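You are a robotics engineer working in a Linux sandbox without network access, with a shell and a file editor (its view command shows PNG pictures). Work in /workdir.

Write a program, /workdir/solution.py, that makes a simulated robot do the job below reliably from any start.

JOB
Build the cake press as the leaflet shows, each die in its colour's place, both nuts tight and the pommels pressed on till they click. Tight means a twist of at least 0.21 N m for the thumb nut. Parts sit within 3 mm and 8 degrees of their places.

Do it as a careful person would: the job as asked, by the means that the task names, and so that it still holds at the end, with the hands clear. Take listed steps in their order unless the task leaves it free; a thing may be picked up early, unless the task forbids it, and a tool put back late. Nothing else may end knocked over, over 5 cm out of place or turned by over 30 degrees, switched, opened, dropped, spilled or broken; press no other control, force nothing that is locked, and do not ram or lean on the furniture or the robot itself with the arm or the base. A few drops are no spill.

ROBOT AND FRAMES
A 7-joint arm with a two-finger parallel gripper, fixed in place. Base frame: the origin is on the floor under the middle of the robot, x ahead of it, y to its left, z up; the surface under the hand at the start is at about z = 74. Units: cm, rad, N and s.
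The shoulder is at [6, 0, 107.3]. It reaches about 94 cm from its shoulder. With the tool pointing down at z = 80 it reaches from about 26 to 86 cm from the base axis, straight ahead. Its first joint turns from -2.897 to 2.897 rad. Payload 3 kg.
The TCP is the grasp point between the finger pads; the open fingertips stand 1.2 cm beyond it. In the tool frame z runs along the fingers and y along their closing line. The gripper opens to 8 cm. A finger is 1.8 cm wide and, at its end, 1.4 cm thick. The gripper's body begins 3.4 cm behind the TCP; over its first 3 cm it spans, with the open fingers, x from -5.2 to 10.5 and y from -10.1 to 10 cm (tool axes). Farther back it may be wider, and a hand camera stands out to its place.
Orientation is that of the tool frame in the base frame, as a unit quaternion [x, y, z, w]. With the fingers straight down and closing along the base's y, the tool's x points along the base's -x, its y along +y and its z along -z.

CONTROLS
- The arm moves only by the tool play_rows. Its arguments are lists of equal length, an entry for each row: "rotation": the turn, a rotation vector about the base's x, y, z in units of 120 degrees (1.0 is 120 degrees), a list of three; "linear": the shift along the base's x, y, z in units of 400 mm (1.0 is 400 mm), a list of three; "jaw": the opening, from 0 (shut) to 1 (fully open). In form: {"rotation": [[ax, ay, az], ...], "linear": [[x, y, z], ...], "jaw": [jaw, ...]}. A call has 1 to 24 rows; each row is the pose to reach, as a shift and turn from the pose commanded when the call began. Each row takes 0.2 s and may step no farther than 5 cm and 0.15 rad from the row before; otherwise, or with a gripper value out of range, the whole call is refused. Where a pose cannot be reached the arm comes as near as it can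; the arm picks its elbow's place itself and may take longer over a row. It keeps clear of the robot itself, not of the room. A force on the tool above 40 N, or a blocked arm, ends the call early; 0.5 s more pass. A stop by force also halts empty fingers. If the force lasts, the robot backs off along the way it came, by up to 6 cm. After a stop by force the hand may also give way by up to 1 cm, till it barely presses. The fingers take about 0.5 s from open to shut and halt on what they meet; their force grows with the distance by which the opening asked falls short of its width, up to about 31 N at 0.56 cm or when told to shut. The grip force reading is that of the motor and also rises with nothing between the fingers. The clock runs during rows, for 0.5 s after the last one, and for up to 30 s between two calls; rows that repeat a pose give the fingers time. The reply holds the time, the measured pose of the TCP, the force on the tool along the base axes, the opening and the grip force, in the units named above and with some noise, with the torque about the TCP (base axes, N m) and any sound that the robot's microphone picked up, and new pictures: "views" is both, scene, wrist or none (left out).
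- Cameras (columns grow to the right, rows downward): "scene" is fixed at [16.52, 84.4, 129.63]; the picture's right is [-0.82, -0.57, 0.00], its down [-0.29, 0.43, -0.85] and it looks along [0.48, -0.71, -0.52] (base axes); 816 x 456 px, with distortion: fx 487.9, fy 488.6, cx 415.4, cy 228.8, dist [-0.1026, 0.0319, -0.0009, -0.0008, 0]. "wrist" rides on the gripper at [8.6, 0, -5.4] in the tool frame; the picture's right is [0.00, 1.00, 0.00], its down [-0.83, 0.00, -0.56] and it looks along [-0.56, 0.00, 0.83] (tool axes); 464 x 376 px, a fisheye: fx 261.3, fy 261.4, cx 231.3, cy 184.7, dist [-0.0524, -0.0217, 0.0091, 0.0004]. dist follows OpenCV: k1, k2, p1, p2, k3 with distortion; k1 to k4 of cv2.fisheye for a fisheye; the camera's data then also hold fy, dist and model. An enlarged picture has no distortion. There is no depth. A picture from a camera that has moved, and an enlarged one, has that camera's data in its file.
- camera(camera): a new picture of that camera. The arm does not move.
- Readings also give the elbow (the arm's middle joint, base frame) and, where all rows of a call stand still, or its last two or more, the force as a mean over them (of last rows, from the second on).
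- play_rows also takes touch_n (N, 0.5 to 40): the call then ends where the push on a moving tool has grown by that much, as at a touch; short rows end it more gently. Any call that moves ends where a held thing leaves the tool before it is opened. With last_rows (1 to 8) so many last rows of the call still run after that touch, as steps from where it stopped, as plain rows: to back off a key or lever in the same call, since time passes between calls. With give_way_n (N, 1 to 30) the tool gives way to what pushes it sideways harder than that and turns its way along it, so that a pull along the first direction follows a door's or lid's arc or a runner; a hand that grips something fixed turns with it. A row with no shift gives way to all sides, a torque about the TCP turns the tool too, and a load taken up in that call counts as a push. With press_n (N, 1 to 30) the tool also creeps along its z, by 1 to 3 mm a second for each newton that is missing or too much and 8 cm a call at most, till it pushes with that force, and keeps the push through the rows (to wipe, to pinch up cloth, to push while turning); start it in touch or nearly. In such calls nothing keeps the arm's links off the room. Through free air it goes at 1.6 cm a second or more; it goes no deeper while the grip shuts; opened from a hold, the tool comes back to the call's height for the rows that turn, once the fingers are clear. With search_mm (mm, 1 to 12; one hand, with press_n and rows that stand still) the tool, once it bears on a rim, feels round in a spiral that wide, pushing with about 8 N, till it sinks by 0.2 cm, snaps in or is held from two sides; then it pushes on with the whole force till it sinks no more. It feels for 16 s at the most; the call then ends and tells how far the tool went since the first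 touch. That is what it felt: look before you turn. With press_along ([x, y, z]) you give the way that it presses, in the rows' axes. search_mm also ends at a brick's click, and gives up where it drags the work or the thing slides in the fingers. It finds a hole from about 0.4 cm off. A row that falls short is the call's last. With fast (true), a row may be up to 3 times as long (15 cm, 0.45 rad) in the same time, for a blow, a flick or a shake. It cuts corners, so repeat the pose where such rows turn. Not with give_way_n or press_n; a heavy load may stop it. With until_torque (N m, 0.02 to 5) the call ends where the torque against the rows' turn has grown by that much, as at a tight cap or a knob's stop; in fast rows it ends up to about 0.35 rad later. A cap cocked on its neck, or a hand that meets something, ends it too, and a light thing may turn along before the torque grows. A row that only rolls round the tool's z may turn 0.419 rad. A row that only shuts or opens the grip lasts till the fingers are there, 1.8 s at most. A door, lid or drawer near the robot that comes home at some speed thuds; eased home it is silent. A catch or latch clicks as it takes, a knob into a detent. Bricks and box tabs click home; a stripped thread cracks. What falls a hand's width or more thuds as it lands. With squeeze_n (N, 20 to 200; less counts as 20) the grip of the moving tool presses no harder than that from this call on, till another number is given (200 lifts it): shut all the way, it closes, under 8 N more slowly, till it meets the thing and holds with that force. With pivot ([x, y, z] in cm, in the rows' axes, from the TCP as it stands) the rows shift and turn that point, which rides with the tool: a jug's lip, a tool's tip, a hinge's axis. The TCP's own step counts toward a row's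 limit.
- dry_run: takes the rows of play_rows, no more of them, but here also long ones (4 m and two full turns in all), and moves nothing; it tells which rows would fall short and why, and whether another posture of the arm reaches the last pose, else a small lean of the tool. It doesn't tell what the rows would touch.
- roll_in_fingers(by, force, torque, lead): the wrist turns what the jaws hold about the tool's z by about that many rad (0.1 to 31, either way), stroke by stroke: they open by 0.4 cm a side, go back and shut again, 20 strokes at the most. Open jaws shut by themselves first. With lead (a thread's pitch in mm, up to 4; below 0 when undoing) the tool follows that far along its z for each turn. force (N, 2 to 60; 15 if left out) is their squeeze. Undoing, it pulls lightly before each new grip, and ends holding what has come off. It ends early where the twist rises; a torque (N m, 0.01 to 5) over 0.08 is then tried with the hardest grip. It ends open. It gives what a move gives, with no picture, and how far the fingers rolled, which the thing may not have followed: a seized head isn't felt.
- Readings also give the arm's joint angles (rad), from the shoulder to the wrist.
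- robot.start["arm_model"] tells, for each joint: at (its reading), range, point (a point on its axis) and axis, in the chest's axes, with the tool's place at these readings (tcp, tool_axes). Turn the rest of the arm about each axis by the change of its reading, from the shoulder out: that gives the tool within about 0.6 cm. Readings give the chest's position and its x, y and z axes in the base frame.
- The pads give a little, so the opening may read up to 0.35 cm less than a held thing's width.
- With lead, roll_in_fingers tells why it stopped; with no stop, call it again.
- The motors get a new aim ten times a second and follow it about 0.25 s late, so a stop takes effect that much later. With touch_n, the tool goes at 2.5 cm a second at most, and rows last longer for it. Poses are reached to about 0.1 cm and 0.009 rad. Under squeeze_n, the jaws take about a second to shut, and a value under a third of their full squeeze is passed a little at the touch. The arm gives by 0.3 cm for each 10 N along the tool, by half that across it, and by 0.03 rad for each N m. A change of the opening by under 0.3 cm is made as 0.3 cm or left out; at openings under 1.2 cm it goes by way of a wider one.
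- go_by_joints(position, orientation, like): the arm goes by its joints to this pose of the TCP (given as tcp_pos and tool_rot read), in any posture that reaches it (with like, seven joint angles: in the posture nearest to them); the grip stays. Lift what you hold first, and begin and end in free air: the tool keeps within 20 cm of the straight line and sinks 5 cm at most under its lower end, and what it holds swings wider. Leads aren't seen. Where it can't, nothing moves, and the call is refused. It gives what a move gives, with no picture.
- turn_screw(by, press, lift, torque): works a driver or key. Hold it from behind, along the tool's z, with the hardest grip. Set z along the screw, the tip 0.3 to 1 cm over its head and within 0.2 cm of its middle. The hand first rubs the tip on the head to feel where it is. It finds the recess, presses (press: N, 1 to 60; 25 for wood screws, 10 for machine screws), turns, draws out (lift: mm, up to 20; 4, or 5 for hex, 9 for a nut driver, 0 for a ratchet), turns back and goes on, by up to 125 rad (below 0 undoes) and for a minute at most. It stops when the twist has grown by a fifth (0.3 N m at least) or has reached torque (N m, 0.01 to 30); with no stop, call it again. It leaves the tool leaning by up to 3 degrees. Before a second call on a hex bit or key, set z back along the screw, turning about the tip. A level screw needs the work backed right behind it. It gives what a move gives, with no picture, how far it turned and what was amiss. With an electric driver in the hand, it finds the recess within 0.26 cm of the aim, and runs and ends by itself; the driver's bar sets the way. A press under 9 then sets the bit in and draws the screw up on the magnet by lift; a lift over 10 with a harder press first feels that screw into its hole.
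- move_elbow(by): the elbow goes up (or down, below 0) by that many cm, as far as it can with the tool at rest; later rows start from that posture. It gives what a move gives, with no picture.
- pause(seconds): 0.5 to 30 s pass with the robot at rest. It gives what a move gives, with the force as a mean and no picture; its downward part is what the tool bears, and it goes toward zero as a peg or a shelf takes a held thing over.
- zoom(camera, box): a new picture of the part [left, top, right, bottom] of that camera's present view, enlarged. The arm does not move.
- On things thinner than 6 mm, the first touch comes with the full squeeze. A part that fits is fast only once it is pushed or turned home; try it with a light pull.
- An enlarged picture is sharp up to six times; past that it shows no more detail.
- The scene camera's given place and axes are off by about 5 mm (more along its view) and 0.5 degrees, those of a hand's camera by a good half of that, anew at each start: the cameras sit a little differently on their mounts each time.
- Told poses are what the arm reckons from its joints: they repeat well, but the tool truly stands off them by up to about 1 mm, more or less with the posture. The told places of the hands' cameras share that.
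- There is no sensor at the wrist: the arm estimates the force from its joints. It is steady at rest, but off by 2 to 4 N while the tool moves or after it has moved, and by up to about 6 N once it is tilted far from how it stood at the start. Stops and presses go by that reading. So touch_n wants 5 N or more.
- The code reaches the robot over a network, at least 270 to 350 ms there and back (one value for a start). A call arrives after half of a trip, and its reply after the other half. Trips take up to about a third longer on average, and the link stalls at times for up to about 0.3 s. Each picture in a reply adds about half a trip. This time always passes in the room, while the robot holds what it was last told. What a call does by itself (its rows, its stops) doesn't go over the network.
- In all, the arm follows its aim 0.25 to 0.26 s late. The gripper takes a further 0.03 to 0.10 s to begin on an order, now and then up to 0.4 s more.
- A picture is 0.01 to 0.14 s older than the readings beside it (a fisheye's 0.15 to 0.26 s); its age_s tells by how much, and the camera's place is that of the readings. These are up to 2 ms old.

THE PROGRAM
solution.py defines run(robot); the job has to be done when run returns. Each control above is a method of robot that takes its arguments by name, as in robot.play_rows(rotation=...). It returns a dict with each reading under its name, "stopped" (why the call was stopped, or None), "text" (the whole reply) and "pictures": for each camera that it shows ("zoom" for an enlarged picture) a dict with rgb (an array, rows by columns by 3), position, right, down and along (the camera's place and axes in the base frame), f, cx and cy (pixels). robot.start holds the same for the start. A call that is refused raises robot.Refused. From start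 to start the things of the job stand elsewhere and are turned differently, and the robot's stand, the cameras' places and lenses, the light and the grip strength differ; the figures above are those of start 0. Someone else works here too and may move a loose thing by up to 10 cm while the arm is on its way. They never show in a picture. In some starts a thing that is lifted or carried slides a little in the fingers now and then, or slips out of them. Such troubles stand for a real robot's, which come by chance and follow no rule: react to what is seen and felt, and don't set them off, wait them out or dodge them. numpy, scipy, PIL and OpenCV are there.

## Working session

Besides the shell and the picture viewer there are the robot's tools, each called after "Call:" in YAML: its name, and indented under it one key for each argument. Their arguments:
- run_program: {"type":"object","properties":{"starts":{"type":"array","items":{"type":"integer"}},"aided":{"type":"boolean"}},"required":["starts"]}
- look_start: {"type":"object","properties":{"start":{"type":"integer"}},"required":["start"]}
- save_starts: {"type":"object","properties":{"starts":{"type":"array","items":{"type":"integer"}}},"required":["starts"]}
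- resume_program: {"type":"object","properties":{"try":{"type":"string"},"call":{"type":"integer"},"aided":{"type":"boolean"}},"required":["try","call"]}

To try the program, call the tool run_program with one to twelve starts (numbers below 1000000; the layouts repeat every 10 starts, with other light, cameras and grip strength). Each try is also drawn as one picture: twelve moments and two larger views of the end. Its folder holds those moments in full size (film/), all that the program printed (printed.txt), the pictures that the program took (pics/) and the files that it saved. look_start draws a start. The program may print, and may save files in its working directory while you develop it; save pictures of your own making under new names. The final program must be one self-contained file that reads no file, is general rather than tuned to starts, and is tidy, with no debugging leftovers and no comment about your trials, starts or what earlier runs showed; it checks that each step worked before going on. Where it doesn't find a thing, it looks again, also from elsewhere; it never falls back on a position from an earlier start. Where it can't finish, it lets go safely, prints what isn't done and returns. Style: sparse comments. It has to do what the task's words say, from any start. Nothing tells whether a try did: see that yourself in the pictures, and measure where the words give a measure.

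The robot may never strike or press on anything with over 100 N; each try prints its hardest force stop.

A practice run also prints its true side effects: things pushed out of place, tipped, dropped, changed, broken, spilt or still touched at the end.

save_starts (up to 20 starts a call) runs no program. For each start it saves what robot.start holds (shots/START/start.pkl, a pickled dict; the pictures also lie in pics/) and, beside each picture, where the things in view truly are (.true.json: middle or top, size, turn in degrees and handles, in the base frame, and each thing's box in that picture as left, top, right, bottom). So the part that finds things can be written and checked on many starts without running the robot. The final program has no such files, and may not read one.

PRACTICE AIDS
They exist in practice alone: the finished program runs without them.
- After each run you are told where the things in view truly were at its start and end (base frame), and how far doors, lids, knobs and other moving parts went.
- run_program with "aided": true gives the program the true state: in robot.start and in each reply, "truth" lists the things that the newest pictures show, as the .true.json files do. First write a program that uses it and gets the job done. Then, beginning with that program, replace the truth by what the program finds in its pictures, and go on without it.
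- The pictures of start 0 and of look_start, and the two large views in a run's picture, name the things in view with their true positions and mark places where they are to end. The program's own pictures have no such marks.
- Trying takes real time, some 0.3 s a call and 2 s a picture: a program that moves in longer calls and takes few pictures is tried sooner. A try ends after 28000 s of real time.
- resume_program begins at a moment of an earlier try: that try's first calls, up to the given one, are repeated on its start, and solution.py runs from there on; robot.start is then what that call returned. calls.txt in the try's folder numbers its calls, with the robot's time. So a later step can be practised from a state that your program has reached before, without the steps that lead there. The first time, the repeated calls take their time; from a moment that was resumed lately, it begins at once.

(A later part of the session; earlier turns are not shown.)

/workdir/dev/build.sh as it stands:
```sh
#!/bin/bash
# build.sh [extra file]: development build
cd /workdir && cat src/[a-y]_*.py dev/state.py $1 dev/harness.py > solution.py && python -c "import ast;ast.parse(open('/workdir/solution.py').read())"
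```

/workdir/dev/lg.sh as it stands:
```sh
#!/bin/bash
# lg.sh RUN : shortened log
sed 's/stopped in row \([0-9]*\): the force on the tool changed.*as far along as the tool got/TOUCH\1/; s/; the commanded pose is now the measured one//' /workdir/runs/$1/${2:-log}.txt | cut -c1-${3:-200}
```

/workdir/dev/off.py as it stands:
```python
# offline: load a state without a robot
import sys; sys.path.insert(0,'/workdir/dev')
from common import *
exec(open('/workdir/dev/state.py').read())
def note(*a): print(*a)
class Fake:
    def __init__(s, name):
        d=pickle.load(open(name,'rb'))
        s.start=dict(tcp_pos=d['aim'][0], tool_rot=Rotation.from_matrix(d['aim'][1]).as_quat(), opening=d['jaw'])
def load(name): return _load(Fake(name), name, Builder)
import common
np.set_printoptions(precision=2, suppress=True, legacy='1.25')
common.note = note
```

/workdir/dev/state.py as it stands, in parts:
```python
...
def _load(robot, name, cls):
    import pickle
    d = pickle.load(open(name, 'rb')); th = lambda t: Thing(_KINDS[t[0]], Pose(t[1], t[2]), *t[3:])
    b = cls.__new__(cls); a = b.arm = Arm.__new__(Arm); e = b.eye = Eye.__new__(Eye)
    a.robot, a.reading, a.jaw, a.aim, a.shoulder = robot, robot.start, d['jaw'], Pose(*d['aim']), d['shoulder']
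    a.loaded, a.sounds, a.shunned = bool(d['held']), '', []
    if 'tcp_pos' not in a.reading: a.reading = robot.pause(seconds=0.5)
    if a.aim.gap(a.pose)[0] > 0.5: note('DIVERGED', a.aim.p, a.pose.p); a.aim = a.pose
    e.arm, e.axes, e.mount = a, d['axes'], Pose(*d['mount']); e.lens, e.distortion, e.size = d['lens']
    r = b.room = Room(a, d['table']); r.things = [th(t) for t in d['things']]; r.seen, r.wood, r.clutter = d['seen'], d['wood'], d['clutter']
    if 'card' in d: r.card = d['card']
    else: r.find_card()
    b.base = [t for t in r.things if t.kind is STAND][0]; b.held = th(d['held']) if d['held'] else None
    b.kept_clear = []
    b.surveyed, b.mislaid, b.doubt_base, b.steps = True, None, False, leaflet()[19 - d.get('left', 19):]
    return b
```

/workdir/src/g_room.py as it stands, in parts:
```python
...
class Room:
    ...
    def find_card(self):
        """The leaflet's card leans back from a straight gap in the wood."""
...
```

```bash
cd /workdir; nproc; sed -i 's/^RUNS=.*/RUNS=["029_start27","029_start29","028_start22","028_start23"]/' dev/cover.py; python - <<'EOF'
import re
s=open('/workdir/dev/state.py').read()
s=s.replace("    else: r.find_card()\n","    else:\n        d0 = pickle.load(open(name[:-6] + '00.pkl', 'rb')); w = r.wood; r.wood = d0['wood']; r.find_card(); r.wood = w\n")
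open('/workdir/dev/state.py','w').write(s)
EOF
time python dev/cover.py 4 | grep -v "^card"
```

```text
2
('bush', 0) {'ok': 12}
('bush', 63) {'ok': 14, 'rough': 5}
('bush', 180) {'ok': 17}
('green die', 0) {'ok': 23}
('green die', 180) {'ok': 25}
('plunger', 0) {'ok': 14}
('plunger', 102) {'ok': 22, 'rough': 12}
('pommel', 0) {'ok': 13, 'NONE': 1}
('pommel', 72) {'ok': 15, 'rough': 8}
('pommel', 180) {'ok': 10, 'rough': 1}
('thumb nut', 0) {'ok': 11}
('thumb nut', 40) {'ok': 16, 'rough': 1}
('thumb nut', 180) {'ok': 20}
('tube', 0) {'ok': 16}
('tube', 90) {'ok': 28, 'rough': 4}
('pommel', 0, 'NONE', 0.4, 9.1, 71.1, 0, 0, 6.0)
time 0.23020833333333332 6.0
real	0m56.535s
user	1m43.409s
sys	0m0.265s
```

```bash
cd /workdir; sed -i 's/rng.choice(np.arange(0, 19), 5, replace=False): _PLAN\[int(i)\] = (.move., float(rng.uniform(0.12, 0.8)))/rng.choice(np.arange(0, 19), 4, replace=False): _PLAN[int(i)] = ("move", float(rng.uniform(0.15, 0.92)))/' dev/t_stress.py; grep -n "_PLAN\[" dev/t_stress.py; dev/build.sh dev/t_stress.py; python -m pyflakes solution.py 2>/dev/null | head
```

```text
6:    for i in rng.choice(np.arange(0, 19), 4, replace=False): _PLAN[int(i)] = ("move", float(rng.uniform(0.15, 0.92)))
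7:    _PLAN[int(rng.choice([1, 2, 3, 4, 5, 6, 7, 8, 9]))] = ('tip', 0)
```

Call:
run_program:
  starts: [30,31,32,33,34,35,36,37,38,39]

```text
start 30: the program ran to its end; ended at 1675 s after 672 calls; force stops 0; side effects: none; picture: runs/030_start30/film.png
truly, at the start (base frame, cm): press base middle [59.4, 6.5, 79.1], turned -95.0 degrees; bed plate middle [73.3, 0.0, 75.6], turned -87.0 degrees; guide bar middle [48.0, 5.5, 74.5], turned 83.0 degrees; yellow pattern die middle [39.5, 42.6, 74.8], turned 155.0 degrees; forming tube middle [52.6, 36.4, 75.7], turned -101.0 degrees; plunger middle [65.3, -23.6, 78.6], turned 165.0 degrees; guide bush middle [55.3, -27.7, 74.9], turned -119.0 degrees; red pattern die middle [79.7, 43.9, 74.8], turned 19.0 degrees; forming tube middle [63.1, 30.4, 75.7], turned 12.0 degrees; plunger middle [59.8, -15.5, 78.6], turned 20.0 degrees; guide bush middle [80.3, -11.4, 74.9], turned -107.0 degrees; green pattern die middle [33.5, 16.7, 74.8], turned -57.0 degrees; forming tube middle [62.4, 39.7, 75.7], turned 26.0 degrees; plunger middle [48.2, -33.8, 78.6], turned 166.0 degrees; guide bush middle [50.7, -16.1, 74.9], turned -150.0 degrees; black pommel middle [76.6, -25.6, 75.4], turned -15.0 degrees
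truly, at the end (base frame, cm): press base middle [59.4, 6.5, 79.1], turned -95.0 degrees; bed plate middle [59.4, 6.5, 76.0], turned -95.0 degrees; guide bar middle [59.4, 6.5, 82.3], turned 85.0 degrees; forming tube middle [60.0, 14.2, 77.3], turned 142.0 degrees; plunger middle [60.1, 14.2, 81.9], turned -157.0 degrees; guide bush middle [58.8, -1.3, 82.7], turned -50.0 degrees; forming tube middle [59.4, 6.4, 77.3], turned -8.0 degrees; plunger middle [59.3, 6.4, 81.8], turned 65.0 degrees; guide bush middle [60.1, 14.3, 82.7], turned -76.0 degrees; forming tube middle [58.8, -1.3, 77.3], turned 28.0 degrees; plunger middle [58.8, -1.3, 81.8], turned -144.0 degrees; guide bush middle [59.4, 6.5, 82.7], turned -115.0 degrees; black pommel middle [58.8, -1.3, 86.6], turned 10.0 degrees; black pommel middle [59.3, 6.4, 86.6], turned 147.0 degrees; black pommel middle [60.3, 14.3, 86.7], turned 170.0 degrees; thumb nut middle [58.3, -7.0, 83.6], turned -108.0 degrees
Try 1: the guide bar is no longer where it was seen.
Try 1: the part slipped out of the fingers.
Try 1: the part slipped out of the fingers.
Try 1: the part slipped out of the fingers.
Try 1: the part slipped out of the fingers.
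Try 2: the pommel was not seen on its seat.
Try 3: the pommel was not seen on its seat.
Try 1: the part slipped out of the fingers.
The press is built.

start 31: the program ran to its end; ended at 3225 s after 898 calls; force stops 0; side effects: none; picture: runs/030_start31/film.png
truly, at the start (base frame, cm): press base middle [63.5, -7.5, 79.1], turned -89.0 degrees; bed plate middle [74.5, -5.5, 75.6], turned -86.0 degrees; guide bar middle [46.9, -5.1, 74.5], turned 71.0 degrees; yellow pattern die middle [76.9, 34.3, 74.8], turned 44.0 degrees; forming tube middle [71.8, 20.6, 75.7], turned -16.0 degrees; plunger middle [53.0, -26.2, 78.6], turned 8.0 degrees; guide bush middle [40.2, -23.6, 74.9], turned 70.0 degrees; red pattern die middle [35.0, 8.6, 74.8], turned 151.0 degrees; forming tube middle [83.1, 24.3, 75.7], turned -32.0 degrees; plunger middle [64.8, -36.8, 78.6], turned -84.0 degrees; guide bush middle [59.3, -39.0, 74.9], turned 175.0 degrees; green pattern die middle [47.4, 29.3, 74.8], turned 143.0 degrees; forming tube middle [56.2, 17.4, 75.7], turned 160.0 degrees; plunger middle [73.6, -26.5, 78.6], turned -158.0 degrees; guide bush middle [54.2, -49.3, 74.9], turned -26.0 degrees; black pommel middle [67.1, -30.2, 75.4], turned -97.0 degrees
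truly, at the end (base frame, cm): press base middle [63.5, -7.5, 79.1], turned -89.0 degrees; bed plate middle [63.4, -7.5, 76.0], turned 91.0 degrees; guide bar middle [63.5, -7.5, 82.3], turned 92.0 degrees; forming tube middle [63.2, 0.3, 77.3], turned -100.0 degrees; plunger middle [63.5, -7.6, 81.8], turned 29.0 degrees; guide bush middle [63.8, -15.3, 82.7], turned -19.0 degrees; forming tube middle [63.7, -15.3, 77.3], turned -5.0 degrees; plunger middle [63.2, 0.3, 81.8], turned -48.0 degrees; guide bush middle [63.5, -7.5, 82.7], turned -133.0 degrees; forming tube middle [63.4, -7.5, 77.3], turned 134.0 degrees; plunger middle [63.7, -15.3, 81.8], turned -88.0 degrees; guide bush middle [63.2, 0.3, 82.7], turned -36.0 degrees; black pommel middle [83.5, -6.9, 75.6], turned -95.0 degrees; black pommel middle [63.6, -7.6, 86.7], turned 136.0 degrees; black pommel middle [63.2, 0.3, 86.6], turned 28.0 degrees; thumb nut middle [63.8, -21.0, 83.6], turned 53.0 degrees
Try 1: the part slipped out of the fingers.
Try 1: the part slipped out of the fingers.
Try 1: the part slipped out of the fingers.
Try 1: the part slipped out of the fingers.
Try 1: the bush is no longer where it was seen.
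Try 1: the part slipped out of the fingers.
Try 2: the pommel was not seen on its seat.
Try 3: the pommel was not seen on its seat.
Try 1: the pommel is no longer where it was seen.
Try 2: the pommel is no longer where it was seen.
Try 3: the pommel is no longer where it was seen.
Try 4: the pommel is no longer where it was seen.
Try 5: the pommel is no longer where it was seen.
Try 6: the pommel is no longer where it was seen.
Try 7: the pommel is no longer where it was seen.
Try 8: the pommel is no longer where it was seen.
Try 9: the pommel is no longer where it was seen.
Stopped, as 9 tries failed. Not fitted: pommel.

start 32: the program ran to its end; ended at 1545 s after 593 calls; force stops 0; side effects: none; picture: runs/030_start32/film.png
truly, at the start (base frame, cm): press base middle [62.3, 9.5, 79.1], turned -93.0 degrees; bed plate middle [75.8, 6.9, 75.6], turned -94.0 degrees; guide bar middle [42.9, 2.6, 74.5], turned -138.0 degrees; yellow pattern die middle [56.1, 30.7, 74.8], turned -41.0 degrees; forming tube middle [54.2, 39.5, 75.7], turned -90.0 degrees; plunger middle [61.4, -34.0, 78.6], turned 150.0 degrees; guide bush middle [70.2, -37.0, 74.9], turned 102.0 degrees; red pattern die middle [76.0, 47.3, 74.8], turned 78.0 degrees; forming tube middle [68.0, 32.8, 75.7], turned 164.0 degrees; plunger middle [53.8, -19.1, 78.6], turned 85.0 degrees; guide bush middle [63.4, -15.0, 74.9], turned -100.0 degrees; green pattern die middle [58.7, 49.5, 74.8], turned -158.0 degrees; forming tube middle [49.4, 22.9, 75.7], turned 179.0 degrees; plunger middle [77.0, -34.0, 78.6], turned 77.0 degrees; guide bush middle [42.0, -13.8, 74.9], turned 94.0 degrees; black pommel middle [38.1, -21.3, 75.4], turned -25.0 degrees
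truly, at the end (base frame, cm): press base middle [62.3, 9.5, 79.1], turned -93.0 degrees; bed plate middle [62.2, 9.5, 76.0], turned -93.0 degrees; guide bar middle [62.3, 9.5, 82.3], turned -93.0 degrees; forming tube middle [62.6, 17.3, 77.3], turned 157.0 degrees; plunger middle [62.6, 17.3, 81.8], turned -156.0 degrees; guide bush middle [62.7, 17.3, 82.8], turned -156.0 degrees; forming tube middle [62.2, 9.5, 77.3], turned 149.0 degrees; plunger middle [62.2, 9.5, 81.9], turned 118.0 degrees; guide bush middle [62.3, 9.5, 82.8], turned -39.0 degrees; forming tube middle [61.8, 1.7, 77.3], turned -78.0 degrees; plunger middle [61.7, 1.6, 81.8], turned 104.0 degrees; guide bush middle [56.9, 17.3, 75.6], turned 76.0 degrees; black pommel middle [38.1, -21.3, 75.4], turned -25.0 degrees; black pommel middle [51.4, -26.6, 75.4], turned 41.0 degrees; black pommel middle [66.6, -26.4, 75.4], turned 112.0 degrees; thumb nut middle [70.1, 40.3, 74.8], turned -52.0 degrees
Try 1: the part slipped out of the fingers.
Try 1: the tube is no longer where it was seen.
Try 1: the part slipped out of the fingers.
Try 1: the part slipped out of the fingers.
Try 1: the bush is no longer where it was seen.
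Try 2: the bush is no longer where it was seen.
Try 3: the hand cannot get at the bush.
Try 4: the bush is no longer where it was seen.
Try 5: the bush is no longer where it was seen.
Try 6: the bush is no longer where it was seen.
Try 7: the bush is no longer where it was seen.
Try 8: the bush is no longer where it was seen.
Try 9: the bush is no longer where it was seen.
Stopped, as 9 tries failed. Not fitted: bush, thumb nut, thumb nut, pommel, pommel, pommel.

start 33: the program ran to its end; ended at 1667 s after 697 calls; force stops 0; side effects: none; picture: runs/030_start33/film.png
truly, at the start (base frame, cm): press base middle [55.9, 7.7, 79.1], turned 13.0 degrees; bed plate middle [81.3, 5.5, 75.6], turned -96.0 degrees; guide bar middle [52.0, -21.5, 74.5], turned -174.0 degrees; yellow pattern die middle [62.8, 33.9, 74.8], turned -13.0 degrees; forming tube middle [62.5, 22.6, 75.7], turned 51.0 degrees; plunger middle [87.0, -16.9, 78.6], turned -44.0 degrees; guide bush middle [70.6, -5.4, 74.9], turned 130.0 degrees; red pattern die middle [77.7, 34.2, 74.8], turned 122.0 degrees; forming tube middle [51.1, 30.3, 75.7], turned -109.0 degrees; plunger middle [91.1, -25.8, 78.6], turned 8.0 degrees; guide bush middle [72.5, -24.5, 74.9], turned -38.0 degrees; green pattern die middle [70.7, 23.4, 74.8], turned 90.0 degrees; forming tube middle [70.8, 43.4, 75.7], turned -155.0 degrees; plunger middle [78.1, -17.4, 78.6], turned -108.0 degrees; guide bush middle [71.4, -40.8, 74.9], turned 127.0 degrees; black pommel middle [59.2, -11.3, 75.4], turned -13.0 degrees
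truly, at the end (base frame, cm): press base middle [55.8, 7.7, 79.1], turned 13.0 degrees; bed plate middle [55.8, 7.8, 76.0], turned -167.0 degrees; guide bar middle [55.9, 7.8, 82.3], turned -167.0 degrees; forming tube middle [55.8, 7.7, 77.3], turned 26.0 degrees; plunger middle [48.3, 6.0, 81.8], turned -22.0 degrees; guide bush middle [55.8, 7.8, 82.7], turned 144.0 degrees; forming tube middle [48.2, 6.0, 77.3], turned -158.0 degrees; plunger middle [63.4, 9.5, 81.8], turned 8.0 degrees; guide bush middle [48.3, 6.0, 82.7], turned -10.0 degrees; forming tube middle [63.4, 9.5, 77.3], turned -142.0 degrees; plunger middle [55.8, 7.7, 81.8], turned -84.0 degrees; guide bush middle [63.4, 9.5, 82.7], turned -149.0 degrees; black pommel middle [55.8, 7.8, 86.7], turned 12.0 degrees; black pommel middle [63.4, 9.5, 86.6], turned -9.0 degrees; black pommel middle [48.3, 6.0, 86.6], turned -133.0 degrees; thumb nut middle [42.7, 4.6, 83.6], turned 128.0 degrees
Try 1: the red die is no longer where it was seen.
Try 1: the part slipped out of the fingers.
Try 1: the part slipped out of the fingers.
Try 1: the part slipped out of the fingers.
Try 1: the part slipped out of the fingers.
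Try 1: the part slipped out of the fingers.
Try 2: the part slipped out of the fingers.
Try 1: the part slipped out of the fingers.
The press is built.

start 34: the program ran to its end; ended at 1804 s after 751 calls; force stops 0; side effects: none; picture: runs/030_start34/film.png
truly, at the start (base frame, cm): press base middle [67.8, 2.5, 79.1], turned -88.0 degrees; bed plate middle [81.1, 8.1, 75.6], turned -89.0 degrees; guide bar middle [48.0, 21.0, 74.5], turned -142.0 degrees; yellow pattern die middle [73.7, 30.7, 74.8], turned -90.0 degrees; forming tube middle [64.5, 40.5, 75.7], turned 56.0 degrees; plunger middle [71.4, -27.3, 78.6], turned -112.0 degrees; guide bush middle [71.0, -17.7, 74.9], turned 159.0 degrees; red pattern die middle [68.6, 47.5, 74.8], turned -89.0 degrees; forming tube middle [52.3, 39.2, 75.7], turned -7.0 degrees; plunger middle [61.5, -28.1, 78.6], turned -146.0 degrees; guide bush middle [59.7, -9.1, 74.9], turned -173.0 degrees; green pattern die middle [88.1, 32.4, 74.8], turned 72.0 degrees; forming tube middle [65.3, 24.0, 75.7], turned -80.0 degrees; plunger middle [60.1, -19.9, 78.6], turned 15.0 degrees; guide bush middle [77.4, -14.3, 74.9], turned -166.0 degrees; black pommel middle [84.4, -16.4, 75.4], turned 105.0 degrees
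truly, at the end (base frame, cm): press base middle [67.7, 2.5, 79.1], turned -88.0 degrees; bed plate middle [67.7, 2.4, 76.0], turned -88.0 degrees; guide bar middle [67.7, 2.5, 82.3], turned -88.0 degrees; forming tube middle [67.5, 10.2, 77.3], turned -45.0 degrees; plunger middle [67.5, 10.2, 81.8], turned -73.0 degrees; guide bush middle [67.8, 2.4, 82.7], turned -51.0 degrees; forming tube middle [67.7, 2.5, 77.3], turned -45.0 degrees; plunger middle [68.0, -5.3, 81.8], turned -122.0 degrees; guide bush middle [68.0, -5.3, 82.7], turned 89.0 degrees; forming tube middle [68.0, -5.3, 77.3], turned 14.0 degrees; plunger middle [67.8, 2.5, 81.8], turned 42.0 degrees; guide bush middle [67.5, 10.2, 82.7], turned -138.0 degrees; black pommel middle [67.8, 2.5, 86.7], turned 124.0 degrees; black pommel middle [67.5, 10.2, 86.6], turned 176.0 degrees; black pommel middle [68.0, -5.3, 86.6], turned 60.0 degrees; thumb nut middle [67.3, 16.0, 83.6], turned 139.0 degrees
Try 1: the part slipped out of the fingers.
Try 1: the part slipped out of the fingers.
Try 1: the part slipped out of the fingers.
Try 1: the part slipped out of the fingers.
Try 1: the part slipped out of the fingers.
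Try 1: the part slipped out of the fingers.
The press is built.

start 35: the program ran to its end; ended at 2020 s after 825 calls; force stops 0; side effects: none; picture: runs/030_start35/film.png
truly, at the start (base frame, cm): press base middle [63.3, 3.6, 79.1], turned -91.0 degrees; bed plate middle [73.9, 5.8, 75.6], turned -91.0 degrees; guide bar middle [52.8, 6.1, 74.5], turned -86.0 degrees; yellow pattern die middle [72.0, 34.9, 74.8], turned 21.0 degrees; forming tube middle [44.7, 46.4, 75.7], turned -168.0 degrees; plunger middle [47.2, -37.3, 78.6], turned 90.0 degrees; guide bush middle [55.1, -21.7, 74.9], turned -98.0 degrees; red pattern die middle [52.3, 37.0, 74.8], turned -11.0 degrees; forming tube middle [59.0, 27.0, 75.7], turned 84.0 degrees; plunger middle [52.9, -14.5, 78.6], turned -171.0 degrees; guide bush middle [62.3, -20.3, 74.9], turned -127.0 degrees; green pattern die middle [67.8, 44.2, 74.8], turned -127.0 degrees; forming tube middle [73.5, 26.2, 75.7], turned 7.0 degrees; plunger middle [68.6, -19.4, 78.6], turned 94.0 degrees; guide bush middle [64.9, -43.6, 74.9], turned -86.0 degrees; black pommel middle [48.6, -31.0, 75.4], turned 66.0 degrees
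truly, at the end (base frame, cm): press base middle [63.3, 3.6, 79.1], turned -91.0 degrees; bed plate middle [63.2, 3.6, 76.0], turned 89.0 degrees; guide bar middle [63.3, 3.5, 82.3], turned -91.0 degrees; forming tube middle [63.5, 11.3, 77.3], turned 70.0 degrees; plunger middle [63.0, -4.3, 81.8], turned 130.0 degrees; guide bush middle [63.0, -4.3, 82.7], turned 161.0 degrees; forming tube middle [63.1, 3.5, 77.3], turned 54.0 degrees; plunger middle [63.2, 3.5, 81.8], turned -148.0 degrees; guide bush middle [63.2, 3.5, 82.7], turned -134.0 degrees; forming tube middle [63.0, -4.3, 77.3], turned -65.0 degrees; plunger middle [63.5, 11.4, 81.8], turned 123.0 degrees; guide bush middle [63.5, 11.3, 82.7], turned 33.0 degrees; black pommel middle [63.0, -4.3, 86.6], turned 109.0 degrees; black pommel middle [63.5, 11.4, 86.6], turned -32.0 degrees; black pommel middle [63.2, 3.6, 86.7], turned -51.0 degrees; thumb nut middle [62.9, -9.9, 83.6], turned 136.0 degrees
Try 1: the part slipped out of the fingers.
Try 2: the guide bar is no longer where it was seen.
Try 1: the part slipped out of the fingers.
Try 1: the part slipped out of the fingers.
Try 1: the part slipped out of the fingers.
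Try 1: the part slipped out of the fingers.
Try 1: the part slipped out of the fingers.
Try 1: the hand cannot get at the thumb nut.
Try 2: the grasp missed the thumb nut.
Try 3: the hand cannot get at the thumb nut.
Try 4: the grasp missed the thumb nut.
Try 5: the part slipped out of the fingers.
The press is built.

start 36: the program ran to its end; ended at 1886 s after 735 calls; force stops 1, the hardest at 40 N; side effects: none; picture: runs/030_start36/film.png
truly, at the start (base frame, cm): press base middle [40.9, -48.0, 79.1], turned -135.0 degrees; bed plate middle [48.2, -55.2, 75.6], turned -138.0 degrees; guide bar middle [33.0, -39.4, 74.5], turned -133.0 degrees; yellow pattern die middle [52.3, -26.9, 74.8], turned -169.0 degrees; forming tube middle [81.5, -43.7, 75.7], turned 123.0 degrees; plunger middle [27.3, -71.2, 78.6], turned -147.0 degrees; guide bush middle [16.2, -67.3, 74.9], turned -177.0 degrees; red pattern die middle [33.7, -26.5, 74.8], turned -122.0 degrees; forming tube middle [56.2, -15.4, 75.7], turned -168.0 degrees; plunger middle [16.4, -77.1, 78.6], turned -128.0 degrees; guide bush middle [12.8, -34.8, 74.9], turned -151.0 degrees; green pattern die middle [67.3, -38.0, 74.8], turned 83.0 degrees; forming tube middle [35.5, -16.1, 75.7], turned 150.0 degrees; plunger middle [22.6, -64.2, 78.6], turned -167.0 degrees; guide bush middle [11.1, -54.2, 74.9], turned 155.0 degrees; black pommel middle [30.8, -84.4, 75.4], turned 32.0 degrees
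truly, at the end (base frame, cm): press base middle [40.9, -48.0, 79.1], turned -135.0 degrees; bed plate middle [40.9, -47.9, 76.0], turned 45.0 degrees; guide bar middle [40.9, -48.0, 82.3], turned 45.0 degrees; forming tube middle [35.3, -53.3, 77.3], turned 88.0 degrees; plunger middle [46.4, -42.4, 81.8], turned -36.0 degrees; guide bush middle [46.4, -42.5, 82.7], turned -117.0 degrees; forming tube middle [46.3, -42.4, 77.3], turned 97.0 degrees; plunger middle [35.4, -53.4, 81.8], turned -103.0 degrees; guide bush middle [40.8, -47.9, 82.7], turned -73.0 degrees; forming tube middle [40.8, -48.0, 77.3], turned 124.0 degrees; plunger middle [40.8, -47.9, 81.8], turned -126.0 degrees; guide bush middle [35.4, -53.4, 82.7], turned -143.0 degrees; black pommel middle [35.4, -53.4, 86.6], turned -167.0 degrees; black pommel middle [46.5, -42.4, 86.7], turned 123.0 degrees; black pommel middle [40.8, -47.9, 86.6], turned -35.0 degrees; thumb nut middle [31.3, -57.5, 83.6], turned -124.0 degrees
Try 1: the arm was stopped: stopped in row 5: the arm was blocked (forearm on something outside); the commanded pose is now the measured one.
Try 1: the part slipped out of the fingers.
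Try 1: the part slipped out of the fingers.
Try 1: the part slipped out of the fingers.
Try 1: the part slipped out of the fingers.
Try 1: the part slipped out of the fingers.
The press is built.

start 37: the program ran to its end; ended at 1751 s after 722 calls; force stops 0; side effects: none; picture: runs/030_start37/film.png
truly, at the start (base frame, cm): press base middle [67.3, 9.3, 79.1], turned -88.0 degrees; bed plate middle [79.4, 17.3, 75.6], turned -96.0 degrees; guide bar middle [50.3, 7.6, 74.5], turned 121.0 degrees; yellow pattern die middle [51.9, 44.8, 74.8], turned -170.0 degrees; forming tube middle [48.5, 27.7, 75.7], turned -87.0 degrees; plunger middle [55.4, -14.2, 78.6], turned 4.0 degrees; guide bush middle [62.2, -11.9, 74.9], turned -176.0 degrees; red pattern die middle [78.4, 39.3, 74.8], turned -163.0 degrees; forming tube middle [41.5, 43.5, 75.7], turned 143.0 degrees; plunger middle [77.2, -10.9, 78.6], turned 44.0 degrees; guide bush middle [48.2, -21.7, 74.9], turned -54.0 degrees; green pattern die middle [59.9, 54.3, 74.8], turned 174.0 degrees; forming tube middle [69.7, 37.4, 75.7], turned 176.0 degrees; plunger middle [70.2, -20.8, 78.6], turned -102.0 degrees; guide bush middle [57.8, -24.2, 74.9], turned 68.0 degrees; black pommel middle [71.9, -28.6, 75.4], turned -39.0 degrees
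truly, at the end (base frame, cm): press base middle [67.3, 9.3, 79.1], turned -88.0 degrees; bed plate middle [67.3, 9.3, 76.0], turned -88.0 degrees; guide bar middle [67.4, 9.4, 82.3], turned -88.0 degrees; forming tube middle [67.7, 1.6, 77.3], turned 87.0 degrees; plunger middle [67.1, 17.1, 81.8], turned 38.0 degrees; guide bush middle [67.7, 1.6, 82.7], turned -68.0 degrees; forming tube middle [67.1, 17.1, 77.3], turned 146.0 degrees; plunger middle [67.4, 9.3, 81.8], turned 62.0 degrees; guide bush middle [67.1, 17.2, 82.7], turned -2.0 degrees; forming tube middle [67.4, 9.3, 77.3], turned 157.0 degrees; plunger middle [67.7, 1.6, 81.9], turned -171.0 degrees; guide bush middle [67.4, 9.3, 82.7], turned 115.0 degrees; black pommel middle [71.9, -28.6, 75.4], turned -39.0 degrees; black pommel middle [67.6, -35.5, 75.4], turned -130.0 degrees; black pommel middle [83.0, -26.5, 75.4], turned -160.0 degrees; thumb nut middle [66.8, 22.8, 83.6], turned 164.0 degrees
Try 1: the part slipped out of the fingers.
Try 1: the part slipped out of the fingers.
Try 1: the part slipped out of the fingers.
Try 1: the part slipped out of the fingers.
Try 1: the part slipped out of the fingers.
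Try 1: the part slipped out of the fingers.
Try 2: the grasp missed the thumb nut.
Try 3: the grasp missed the thumb nut.
Try 4: the grasp missed the thumb nut.
Try 5: the grasp missed the thumb nut.
Try 6: the grasp missed the thumb nut.
Try 7: the grasp missed the thumb nut.
Try 8: the grasp missed the thumb nut.
Try 9: the grasp missed the thumb nut.
Stopped, as 9 tries failed. Not fitted: thumb nut, pommel, pommel, pommel.

start 38: the program ran to its end; ended at 1819 s after 753 calls; force stops 0; side effects: none; picture: runs/030_start38/film.png
truly, at the start (base frame, cm): press base middle [62.7, 12.2, 79.1], turned -89.0 degrees; bed plate middle [77.5, 11.2, 75.6], turned -99.0 degrees; guide bar middle [53.5, 10.0, 74.5], turned -90.0 degrees; yellow pattern die middle [44.6, 0.3, 74.8], turned -146.0 degrees; forming tube middle [44.0, 49.3, 75.7], turned 75.0 degrees; plunger middle [74.0, -14.6, 78.6], turned 90.0 degrees; guide bush middle [80.2, -9.8, 74.9], turned 115.0 degrees; red pattern die middle [59.4, 52.7, 74.8], turned 127.0 degrees; forming tube middle [81.5, 37.4, 75.7], turned 29.0 degrees; plunger middle [46.4, -9.9, 78.6], turned 70.0 degrees; guide bush middle [75.6, -32.2, 74.9], turned -138.0 degrees; green pattern die middle [43.2, 34.6, 74.8], turned 77.0 degrees; forming tube middle [67.4, 43.5, 75.7], turned 43.0 degrees; plunger middle [65.4, -17.5, 78.6], turned -111.0 degrees; guide bush middle [67.8, -27.0, 74.9], turned 142.0 degrees; black pommel middle [41.7, -19.8, 75.4], turned 156.0 degrees
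truly, at the end (base frame, cm): press base middle [62.7, 12.2, 79.1], turned -89.0 degrees; bed plate middle [62.6, 12.2, 76.0], turned -89.0 degrees; guide bar middle [62.7, 12.2, 82.3], turned -89.0 degrees; forming tube middle [62.5, 20.0, 77.3], turned -121.0 degrees; plunger middle [62.5, 20.0, 81.8], turned 125.0 degrees; guide bush middle [62.7, 12.2, 82.7], turned 140.0 degrees; forming tube middle [62.8, 4.4, 77.3], turned 49.0 degrees; plunger middle [62.6, 12.2, 81.9], turned 95.0 degrees; guide bush middle [62.7, 4.4, 82.7], turned -89.0 degrees; forming tube middle [62.6, 12.1, 77.3], turned 24.0 degrees; plunger middle [62.7, 4.4, 81.8], turned -89.0 degrees; guide bush middle [62.6, 20.0, 82.7], turned -165.0 degrees; black pommel middle [62.7, 12.2, 86.7], turned -164.0 degrees; black pommel middle [62.7, 4.4, 86.6], turned -100.0 degrees; black pommel middle [62.5, 20.0, 86.6], turned 32.0 degrees; thumb nut middle [62.8, -1.3, 83.6], turned 129.0 degrees
Try 1: the red die is no longer where it was seen.
Try 1: the part slipped out of the fingers.
Try 1: the part slipped out of the fingers.
Try 1: the part slipped out of the fingers.
Try 1: the part slipped out of the fingers.
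Try 1: the part slipped out of the fingers.
Try 1: the part slipped out of the fingers.
Try 2: the thumb nut was not seen on its seat.
Try 3: the thumb nut was not seen on its seat.
Try 1: the part slipped out of the fingers.
The press is built.

start 39: the program ran to its end; ended at 1661 s after 710 calls; force stops 0; side effects: none; picture: runs/030_start39/film.png
truly, at the start (base frame, cm): press base middle [62.9, 5.0, 79.1], turned -90.0 degrees; bed plate middle [72.9, 5.6, 75.6], turned -88.0 degrees; guide bar middle [53.7, 3.3, 74.5], turned -87.0 degrees; yellow pattern die middle [45.7, 41.0, 74.8], turned -109.0 degrees; forming tube middle [61.6, 28.3, 75.7], turned -167.0 degrees; plunger middle [58.8, -19.7, 78.6], turned -87.0 degrees; guide bush middle [59.8, -28.0, 74.9], turned -10.0 degrees; red pattern die middle [74.1, 30.0, 74.8], turned 76.0 degrees; forming tube middle [43.6, 17.9, 75.7], turned 114.0 degrees; plunger middle [34.0, -28.9, 78.6], turned 2.0 degrees; guide bush middle [90.7, -26.3, 74.9], turned -25.0 degrees; green pattern die middle [80.3, 11.7, 74.8], turned -2.0 degrees; forming tube middle [58.2, 42.2, 75.7], turned -110.0 degrees; plunger middle [46.7, -25.3, 78.6], turned 159.0 degrees; guide bush middle [46.4, -35.8, 74.9], turned 105.0 degrees; black pommel middle [52.2, -42.6, 75.4], turned 84.0 degrees
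truly, at the end (base frame, cm): press base middle [62.8, 5.0, 79.1], turned -90.0 degrees; bed plate middle [62.8, 5.0, 76.0], turned -90.0 degrees; guide bar middle [62.8, 5.0, 82.3], turned -90.0 degrees; forming tube middle [62.9, 12.8, 77.3], turned 98.0 degrees; plunger middle [62.9, 5.1, 81.9], turned -65.0 degrees; guide bush middle [62.9, 5.1, 82.7], turned 36.0 degrees; forming tube middle [62.8, 5.0, 77.3], turned 100.0 degrees; plunger middle [62.8, -2.8, 81.8], turned 116.0 degrees; guide bush middle [62.9, 12.8, 82.7], turned 11.0 degrees; forming tube middle [62.8, -2.8, 77.3], turned -69.0 degrees; plunger middle [62.9, 12.8, 81.8], turned -157.0 degrees; guide bush middle [62.8, -2.8, 82.7], turned 165.0 degrees; black pommel middle [62.9, 12.8, 86.6], turned -175.0 degrees; black pommel middle [62.8, -2.8, 86.6], turned -153.0 degrees; black pommel middle [63.0, 5.1, 86.7], turned 113.0 degrees; thumb nut middle [62.8, 18.5, 83.6], turned 3.0 degrees
Try 1: the base does not look as the leaflet shows it.
Try 1: the part slipped out of the fingers.
Try 1: the part slipped out of the fingers.
Try 1: the part slipped out of the fingers.
Try 1: the part slipped out of the fingers.
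Try 1: the part slipped out of the fingers.
Try 1: the part slipped out of the fingers.
Try 1: the hand met something on its way.
The press is built.
```

```bash
cd /workdir; for s in 31 32 37; do echo "=== $s"; dev/lg.sh 030_start$s log 230 | tail -42 | head -34; done
```

```text
=== 31
#829 inspect [61.101 56.914 74.08] [[pommel 72 0.49 10] [pommel 0 0.25 -26] [pommel 90 0.25 -33]]
#830 inspect [67.477 53.178 74.08] [[pommel 90 0.28 -28] [pommel 0 0.23 -29] [pommel 72 0.28 -42]]
#833 inspect [58.782 -7.687 74.08] [[pommel 60 0.5 -13 ^ [56.16 -8.688 79.22]] [pommel 92 0.34 -33 ^ [58.971 -8.922 77.399]] [pommel 23 0.29 -38 ^ [57.595 -8.388 75.984]]]
#834 inspect [65.088 0.412 74.08] [[pommel 128 0.61 17 ^ [63.142 -0.842 79.976]] [pommel 128 0.61 17 ^ [62.975 -0.852 80.193]] [pommel 128 0.59 10 ^ [62.691 -0.997 80.565]]]
#835 inspect [65.556 -11.787 74.08] [[pommel 128 0.56 4 ^ [64.109 -11.022 79.096]] [pommel 19 0.45 -11 ^ [61.599 -11.072 79.654]] [pommel 129 0.51 -11 ^ [63.241 -10.576 81.127]]]
#836 inspect [65.042 4.506 74.08] [[pommel 128 0.54 -2 ^ [63.612 3.399 79.243]] [pommel 129 0.53 -6 ^ [62.775 3.239 81.26]] [pommel 128 0.51 -12 ^ [63.088 2.147 79.955]]]
#837 inspect [26.391 -5.935 74.08] [[pommel 72 0.36 -15] [pommel 0 0.29 -17] [pommel 90 0.26 -47]]
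#840 inspect [53.714 46.438 74.08] [[pommel 135 0.36 -22] [pommel 90 0.29 -26] [pommel 0 0.22 -34]]
#843 inspect [68.078 -6.668 74.08] [[pommel 86 0.54 -3 ^ [65.716 -6.226 86.662]] [pommel 86 0.52 -7 ^ [65.971 -8.249 83.72]] [pommel 90 0.4 -9]]
#844 inspect [66.435 -7.875 74.08] [[pommel 22 0.58 3 ^ [64.709 -7.707 84.64]] [pommel 86 0.54 -4 ^ [65.755 -7.822 86.701]] [pommel 18 0.5 -6 ^ [64.307 -7.142 87.495]]]
#845 inspect [59.363 -16.665 74.08] [[pommel 86 0.52 -7 ^ [61.159 -15.036 81.337]] [pommel 86 0.52 -9 ^ [61.105 -13.923 81.009]] [pommel 21 0.35 -21 ^ [61.477 -14.318 82.478]]]
#846 inspect [58.874 2.545 74.08] [[pommel 86 0.56 2 ^ [60.691 1.104 80.962]] [pommel 86 0.55 0 ^ [60.651 1.429 80.545]] [pommel 86 0.53 -5 ^ [60.425 2.739 77.719]]]
#849 inspect [67.34 56.868 74.08] [[bush 90 0.51 16] [bush 63 0.48 8] [pommel 0 0.41 -6]]
#850 inspect [26.429 51.542 74.08] [[pommel 0 0.08 -40] [pommel 72 0.12 -54] [pommel 90 0.15 -76]]
#851 inspect [53.596 47.051 74.08] [[pommel 0 0.23 -28] [pommel 72 0.26 -30] [pommel 90 0.27 -43]]
#852 inspect [67.234 55.24 74.08] [[pommel 0 0.43 -3] [pommel 72 0.39 -9] [pommel 90 0.36 -13]]
#855 inspect [67.969 -11.615 74.08] [[pommel 81 0.55 1 ^ [65.727 -11.339 81.388]] [pommel 81 0.55 1 ^ [65.834 -12.336 80.891]] [pommel 81 0.51 -10 ^ [65.869 -12.512 80.702]]]
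#856 inspect [59.295 -15.041 74.08] [[pommel 91 0.5 -12 ^ [59.317 -15.664 79.343]] [pommel 15 0.39 -18 ^ [60.741 -16.882 76.775]] [pommel 5 0.36 -21 ^ [60.807 -14.43 77.082]]]
#857 inspect [58.8 0.297 74.08] [[pommel 90 0.38 -13] [pommel 91 0.49 -16 ^ [58.973 -2.748 79.126]] [pommel 91 0.47 -21 ^ [58.911 -0.777 78.617]]]
#860 inspect [58.852 -14.691 74.08] [[pommel 128 0.58 6 ^ [58.834 -13.516 78.671]] [pommel 53 0.53 -4 ^ [56.944 -15.956 77.233]] [pommel 21 0.39 -26 ^ [57.151 -13.336 75.965]]]
#861 inspect [66.288 -16.825 74.08] [[pommel 135 0.6 38] [pommel 136 0.63 21 ^ [61.728 -15.456 83.046]] [pommel 134 0.6 13 ^ [64.725 -16.409 79.135]]]
#865 inspect [66.747 -16.147 74.08] [[pommel 65 0.51 -9 ^ [70.754 -16.109 78.74]] [pommel 0 0.28 -22] [pommel 26 0.32 -26 ^ [67.562 -16.479 75.382]]]
#866 inspect [54.136 9.593 74.08] [[bush 180 1 15] [bush 63 0.81 13] [bush 0 0.78 9]]
#867 inspect [84.822 -12.922 74.08] [[pommel 0 0.31 -16] [pommel 72 0.31 -23] [pommel 90 0.29 -41]]
#868 inspect [57.863 13.224 74.08] [[pommel 2 0.59 4 ^ [64.292 4.654 83.142]] [pommel 72 0.45 0] [pommel 90 0.45 0]]
#868 TROUBLE the pommel is no longer where it was seen
#874 inspect [68.02 -13.615 74.08] [[pommel 81 0.53 -4 ^ [65.733 -13.738 81.68]] [pommel 81 0.53 -5 ^ [65.734 -15.12 81.924]] [pommel 20 0.4 -16 ^ [65.398 -14.837 82.338]]]
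#875 inspect [84.992 -12.724 74.08] [[pommel 90 0.49 10] [pommel 0 0.38 -9] [pommel 72 0.3 -37]]
#876 inspect [59.263 -15.126 74.08] [[pommel 5 0.37 -19 ^ [60.816 -14.974 76.727]] [pommel 4 0.37 -20 ^ [60.787 -14.134 76.753]] [pommel 21 0.4 -20 ^ [60.804 -14.34 76.688]]]
#877 inspect [58.818 0.291 74.08] [[pommel 90 0.37 -15] [pommel 91 0.48 -17 ^ [58.964 -2.677 78.905]] [pommel 91 0.47 -22 ^ [58.913 -0.915 78.628]]]
#880 inspect [68.105 -6.809 74.08] [[pommel 86 0.54 -2 ^ [65.696 -6.159 86.562]] [pommel 86 0.51 -10 ^ [65.913 -6.344 83.533]] [pommel 4 0.34 -19 ^ [66.592 -6.002 88.105]]]
#881 inspect [66.42 -7.816 74.08] [[pommel 20 0.57 2 ^ [64.579 -7.906 84.707]] [pommel 86 0.54 -1 ^ [65.71 -6.604 86.662]] [pommel 86 0.51 -9 ^ [66.182 -7.831 80.386]]]
#882 inspect [58.882 2.674 74.08] [[pommel 86 0.56 3 ^ [60.712 0.182 81.046]] [pommel 86 0.54 -1 ^ [60.598 2.834 80.41]] [pommel 86 0.53 -6 ^ [60.373 3.252 77.199]]]
#886 inspect [66.559 -20.792 74.08] [[pommel 19 0.66 12 ^ [63.349 -22.063 85.665]] [pommel 10 0.53 -3 ^ [63.011 -22.428 84.867]] [pommel 4 0.49 -8 ^ [63.28 -21.688 82.412]]]
=== 32
#540 inspect [64.086 11.131 73.96] [[bush 91 0.49 -17 ^ [62.014 10.065 78.538]] [bush 53 0.39 -37 ^ [62.808 10.938 75.754]] [bush 18 0.36 -52 ^ [63.074 11.245 74.989]]]
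#541 inspect [64.246 14.142 73.96] [[bush 91 0.35 -40 ^ [59.743 13.383 80.026]] [bush 90 0.38 -47 ^ [59.44 11.279 80.668]] [bush 55 0.38 -48 ^ [61.581 13.785 76.328]]]
#542 inspect [56.738 17.092 73.96] [[bush 63 0.46 3] [bush 0 0.38 -20] [bush 90 0.34 -29]]
#543 inspect [63.44 -2.807 73.96] [[bush 91 0.36 -34 ^ [60.208 -2.376 78.349]] [bush 90 0.33 -40 ^ [62.53 -3.287 76.137]] [bush 55 0.38 -45 ^ [60.628 -1.995 76.532]]]
#544 inspect [70.042 0.634 73.96] [[bush 90 0.45 0] [bush 90 0.5 -14 ^ [63.467 0.931 82.819]] [bush 90 0.47 -20 ^ [62.78 2.969 83.535]]]
#545 inspect [64.679 23.228 73.96] [[bush 88 0.47 -17 ^ [64.131 21.322 76.717]] [bush 54 0.44 -31 ^ [62.033 21.314 76.112]] [bush 54 0.42 -34 ^ [59.825 19.662 79.173]]]
#545 TROUBLE the bush is no longer where it was seen
#549 inspect [57.837 7.761 73.96] [[bush 60 0.68 29 ^ [56.858 8.99 75.071]] [bush 63 0.44 -2] [bush 7 0.29 -68 ^ [57.158 7.152 75.501]]]
#552 inspect [57.841 8.98 73.96] [[bush 61 0.53 -4 ^ [56.9 8.432 75.057]] [bush 63 0.29 -43] [bush 92 0.25 -80 ^ [57.91 8.23 77.643]]]
#553 inspect [70.285 21.384 73.96] [[thumb nut 90 0.78 54] [thumb nut 90 0.8 41 ^ [67.022 20.849 79.264]] [thumb nut 0 0.75 31 ^ [68.174 20.257 76.181]]]
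#554 inspect [57.933 8.203 73.96] [[bush 59 0.6 13 ^ [57.36 9.47 74.403]] [bush 63 0.32 -36] [bush 0 0.24 -55]]
#555 inspect [64.09 11.003 73.96] [[bush 90 0.48 -19 ^ [61.971 10.024 78.383]] [bush 52 0.43 -28 ^ [62.921 10.693 75.691]] [bush 91 0.44 -30 ^ [62.852 9.996 77.337]]]
#556 inspect [63.813 5.659 73.96] [[bush 55 0.39 -45 ^ [60.086 5.858 77.811]] [bush 60 0.32 -63 ^ [59.175 6.133 79.216]] [bush 60 0.32 -64 ^ [60.961 6.151 76.65]]]
#557 inspect [64.221 14.111 73.96] [[bush 90 0.4 -36 ^ [60.548 13.631 78.335]] [bush 92 0.31 -43 ^ [62.242 14.092 77.047]] [bush 55 0.36 -52 ^ [61.356 13.225 76.665]]]
#558 inspect [56.742 17.102 73.96] [[bush 63 0.5 12] [bush 0 0.37 -21] [bush 90 0.36 -24]]
#559 inspect [63.433 -2.95 73.96] [[bush 91 0.41 -29 ^ [62.592 -3.372 76.201]] [bush 90 0.42 -32 ^ [60.267 -0.676 80.188]] [bush 56 0.37 -48 ^ [59.863 -1.814 77.655]]]
#560 inspect [70.102 0.05 73.96] [[bush 90 0.47 6] [bush 90 0.51 -12 ^ [63.459 0.81 82.94]] [bush 90 0.49 -14 ^ [62.866 0.955 83.109]]]
#561 inspect [57.828 22.058 73.96] [[bush 62 0.55 0 ^ [56.722 20.43 76.795]] [bush 63 0.43 -7] [bush 61 0.47 -19 ^ [56.537 19.385 77.058]]]
#561 TROUBLE the bush is no longer where it was seen
#565 inspect [57.742 7.494 73.96] [[bush 60 0.7 36 ^ [56.792 7.077 74.946]] [bush 63 0.43 -7] [bush 0 0.25 -55]]
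#568 inspect [57.705 7.05 73.96] [[bush 60 0.53 -5 ^ [56.92 7.889 74.899]] [bush 63 0.29 -45] [bush 92 0.26 -79 ^ [57.734 6.864 77.751]]]
#569 inspect [57.921 8.374 73.96] [[bush 60 0.54 -3 ^ [56.95 8.684 74.916]] [bush 63 0.28 -46] [bush 11 0.26 -78 ^ [58.034 7.021 74.369]]]
#570 inspect [63.836 5.775 73.96] [[bush 90 0.31 -41 ^ [61.996 6.076 76.575]] [bush 91 0.28 -47 ^ [61.177 6.072 78.476]] [bush 55 0.32 -64 ^ [61.329 5.831 76.139]]]
#571 inspect [64.088 11.048 73.96] [[bush 90 0.45 -27 ^ [60.312 9.44 80.623]] [bush 53 0.41 -32 ^ [62.502 10.93 76.168]] [bush 19 0.39 -44 ^ [63.163 11.277 74.921]]]
#572 inspect [64.213 14.167 73.96] [[bush 91 0.44 -27 ^ [58.692 12.977 81.069]] [bush 92 0.31 -42 ^ [60.449 13.59 78.058]] [bush 86 0.36 -42 ^ [62.548 15.63 76.22]]]
#573 inspect [63.428 -2.771 73.96] [[bush 91 0.38 -32 ^ [61.821 -2.784 76.258]] [bush 91 0.41 -36 ^ [59.476 -2.273 79.812]] [bush 55 0.38 -46 ^ [59.695 -1.76 77.829]]]
#574 inspect [56.741 17.009 73.96] [[bush 63 0.45 0] [bush 0 0.4 -14] [bush 90 0.35 -26]]
#575 inspect [69.802 0.596 73.96] [[bush 90 0.45 0] [bush 90 0.51 -10 ^ [63.379 0.949 82.601]] [bush 90 0.46 -22 ^ [62.752 -0.877 83.587]]]
#576 inspect [57.805 22.214 73.96] [[bush 62 0.55 1 ^ [56.655 20.49 76.836]] [bush 63 0.43 -6] [bush 61 0.46 -20 ^ [56.571 21.052 77.058]]]
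#576 TROUBLE the bush is no longer where it was seen
#580 inspect [57.682 7.402 73.96] [[bush 60 0.68 29 ^ [56.836 7.346 74.943]] [bush 63 0.43 -6] [bush 5 0.32 -60 ^ [56.651 7.098 76.137]]]
#583 inspect [57.747 7.32 73.96] [[bush 61 0.52 -7 ^ [56.786 8.369 75.18]] [bush 63 0.31 -38] [bush 0 0.22 -60]]
#584 inspect [57.886 8.119 73.96] [[bush 61 0.53 -4 ^ [56.758 9.686 75.342]] [bush 63 0.3 -42] [bush 0 0.22 -61]]
#585 inspect [63.831 5.761 73.96] [[bush 91 0.33 -38 ^ [61.314 6.082 78.29]] [bush 55 0.35 -55 ^ [60.298 6.132 77.582]] [bush 90 0.33 -58 ^ [60.58 5.825 79.706]]]
=== 37
#629 inspect [61.098 8.528 73.98] [[thumb nut 90 0.68 39] [thumb nut 3 0.75 32 ^ [62.935 8.808 76.376]] [thumb nut 3 0.74 31 ^ [63.001 8.815 76.454]]]
#633 inspect [59.699 9.89 73.98] [[thumb nut 40 0.26 -30] [thumb nut 0 0.19 -41] [thumb nut 90 0.17 -66]]
#634 inspect [75.825 10.382 73.98] [[thumb nut 1 0.78 37 ^ [73.734 10.101 76.117]] [thumb nut 89 0.76 34 ^ [71.263 8.76 80.984]] [thumb nut 90 0.77 27 ^ [75.114 11.277 77.157]]]
#637 sight thumb nut 0.508 [0.558 0.408 0.19] [-0.432 -3.37 0.01] [165 1.691 14.801]
#640 grip 0 33.1
#641 TROUBLE the grasp missed the thumb nut
#645 inspect [74.142 11.611 73.98] [[thumb nut 90 0.45 -1] [thumb nut 90 0.46 -15 ^ [73.66 9.744 76.808]] [thumb nut 40 0.17 -42]]
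#646 inspect [64.499 15.049 73.98] [[thumb nut 91 0.78 38 ^ [64.89 11.869 80.915]] [thumb nut 3 0.76 33 ^ [65.39 13.316 76.444]] [thumb nut 2 0.74 31 ^ [65.345 13.418 76.323]]]
#649 inspect [69.395 12.94 73.98] [[thumb nut 90 0.58 4 ^ [67.343 12.561 77.092]] [thumb nut 90 0.51 -5 ^ [66.107 12.361 78.678]] [thumb nut 90 0.47 -14 ^ [65.601 13.087 80.73]]]
#650 inspect [73.065 15.448 73.98] [[thumb nut 178 0.89 84 ^ [66.8 13.755 84.263]] [thumb nut 178 0.85 74 ^ [66.992 13.803 84.023]] [thumb nut 0 0.89 54 ^ [66.683 13.721 82.201]]]
#652 sight thumb nut 0.853 [-0.092 -0.002 0.272] [-1.099 1.874 -0.047] [77.253 4.833 -0]
#655 grip 3.59 42.6
#656 TROUBLE the grasp missed the thumb nut
#660 inspect [73.012 15.095 73.98] [[thumb nut 178 0.9 86 ^ [67.417 13.643 84.242]] [thumb nut 179 0.86 76 ^ [67.556 13.671 84.063]] [thumb nut 1 0.87 50 ^ [67.294 13.612 82.188]]]
#662 sight thumb nut 0.831 [-0.085 0.014 0.272] [-0.674 1.766 -0.032] [77.482 4.833 -0]
#665 grip 3.59 42.9
#666 TROUBLE the grasp missed the thumb nut
#670 inspect [73.567 14.98 73.98] [[thumb nut 178 0.92 91 ^ [67.479 13.607 84.21]] [thumb nut 179 0.88 82 ^ [67.585 13.628 84.078]] [thumb nut 1 0.88 51 ^ [67.33 13.572 82.191]]]
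#671 inspect [74.172 14.626 73.98] [[thumb nut 178 0.91 90 ^ [67.432 13.604 84.285]] [thumb nut 179 0.87 79 ^ [67.549 13.628 84.131]] [thumb nut 1 0.89 53 ^ [67.306 13.573 82.237]]]
#673 sight thumb nut 0.835 [-0.122 0.021 0.233] [2.162 1.596 0.144] [77.524 4.833 -0]
#676 grip 3.62 43.2
#677 TROUBLE the grasp missed the thumb nut
#681 inspect [73.485 14.966 73.98] [[thumb nut 178 0.92 92 ^ [67.39 13.636 84.265]] [thumb nut 179 0.86 78 ^ [67.532 13.666 84.08]] [thumb nut 1 0.89 53 ^ [67.262 13.605 82.22]]]
#682 inspect [74.07 14.76 73.98] [[thumb nut 178 0.92 91 ^ [67.429 13.64 84.203]] [thumb nut 180 0.87 80 ^ [67.519 13.659 84.086]] [thumb nut 1 0.89 53 ^ [67.288 13.605 82.179]]]
#684 sight thumb nut 0.831 [-0.078 0.037 0.243] [-0.763 1.7 -0.03] [77.481 4.833 -0]
#687 grip 3.62 43.7
#688 TROUBLE the grasp missed the thumb nut
#692 inspect [73.525 15.009 73.98] [[thumb nut 178 0.91 88 ^ [67.506 13.626 84.165]] [thumb nut 179 0.87 78 ^ [67.628 13.652 84.009]] [thumb nut 1 0.87 50 ^ [67.362 13.592 82.142]]]
#693 inspect [74.125 15.173 73.98] [[thumb nut 178 0.92 91 ^ [67.477 13.63 84.221]] [thumb nut 1 0.88 52 ^ [67.337 13.597 82.196]] [thumb nut 170 0.71 41 ^ [68.471 13.833 82.894]]]
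#695 sight thumb nut 0.839 [-0.171 0.001 0.27] [2.058 1.679 0.151] [77.512 4.833 -0]
#698 grip 3.62 43.3
#699 TROUBLE the grasp missed the thumb nut
#703 inspect [73.491 14.976 73.98] [[thumb nut 178 0.91 89 ^ [67.46 13.636 84.22]] [thumb nut 179 0.88 81 ^ [67.582 13.661 84.061]] [thumb nut 1 0.87 51 ^ [67.32 13.602 82.194]]]
#704 inspect [73.991 14.979 73.98] [[thumb nut 178 0.91 89 ^ [67.445 13.636 84.243]] [thumb nut 179 0.87 79 ^ [67.552 13.66 84.105]] [thumb nut 1 0.87 51 ^ [67.328 13.606 82.185]]]
```

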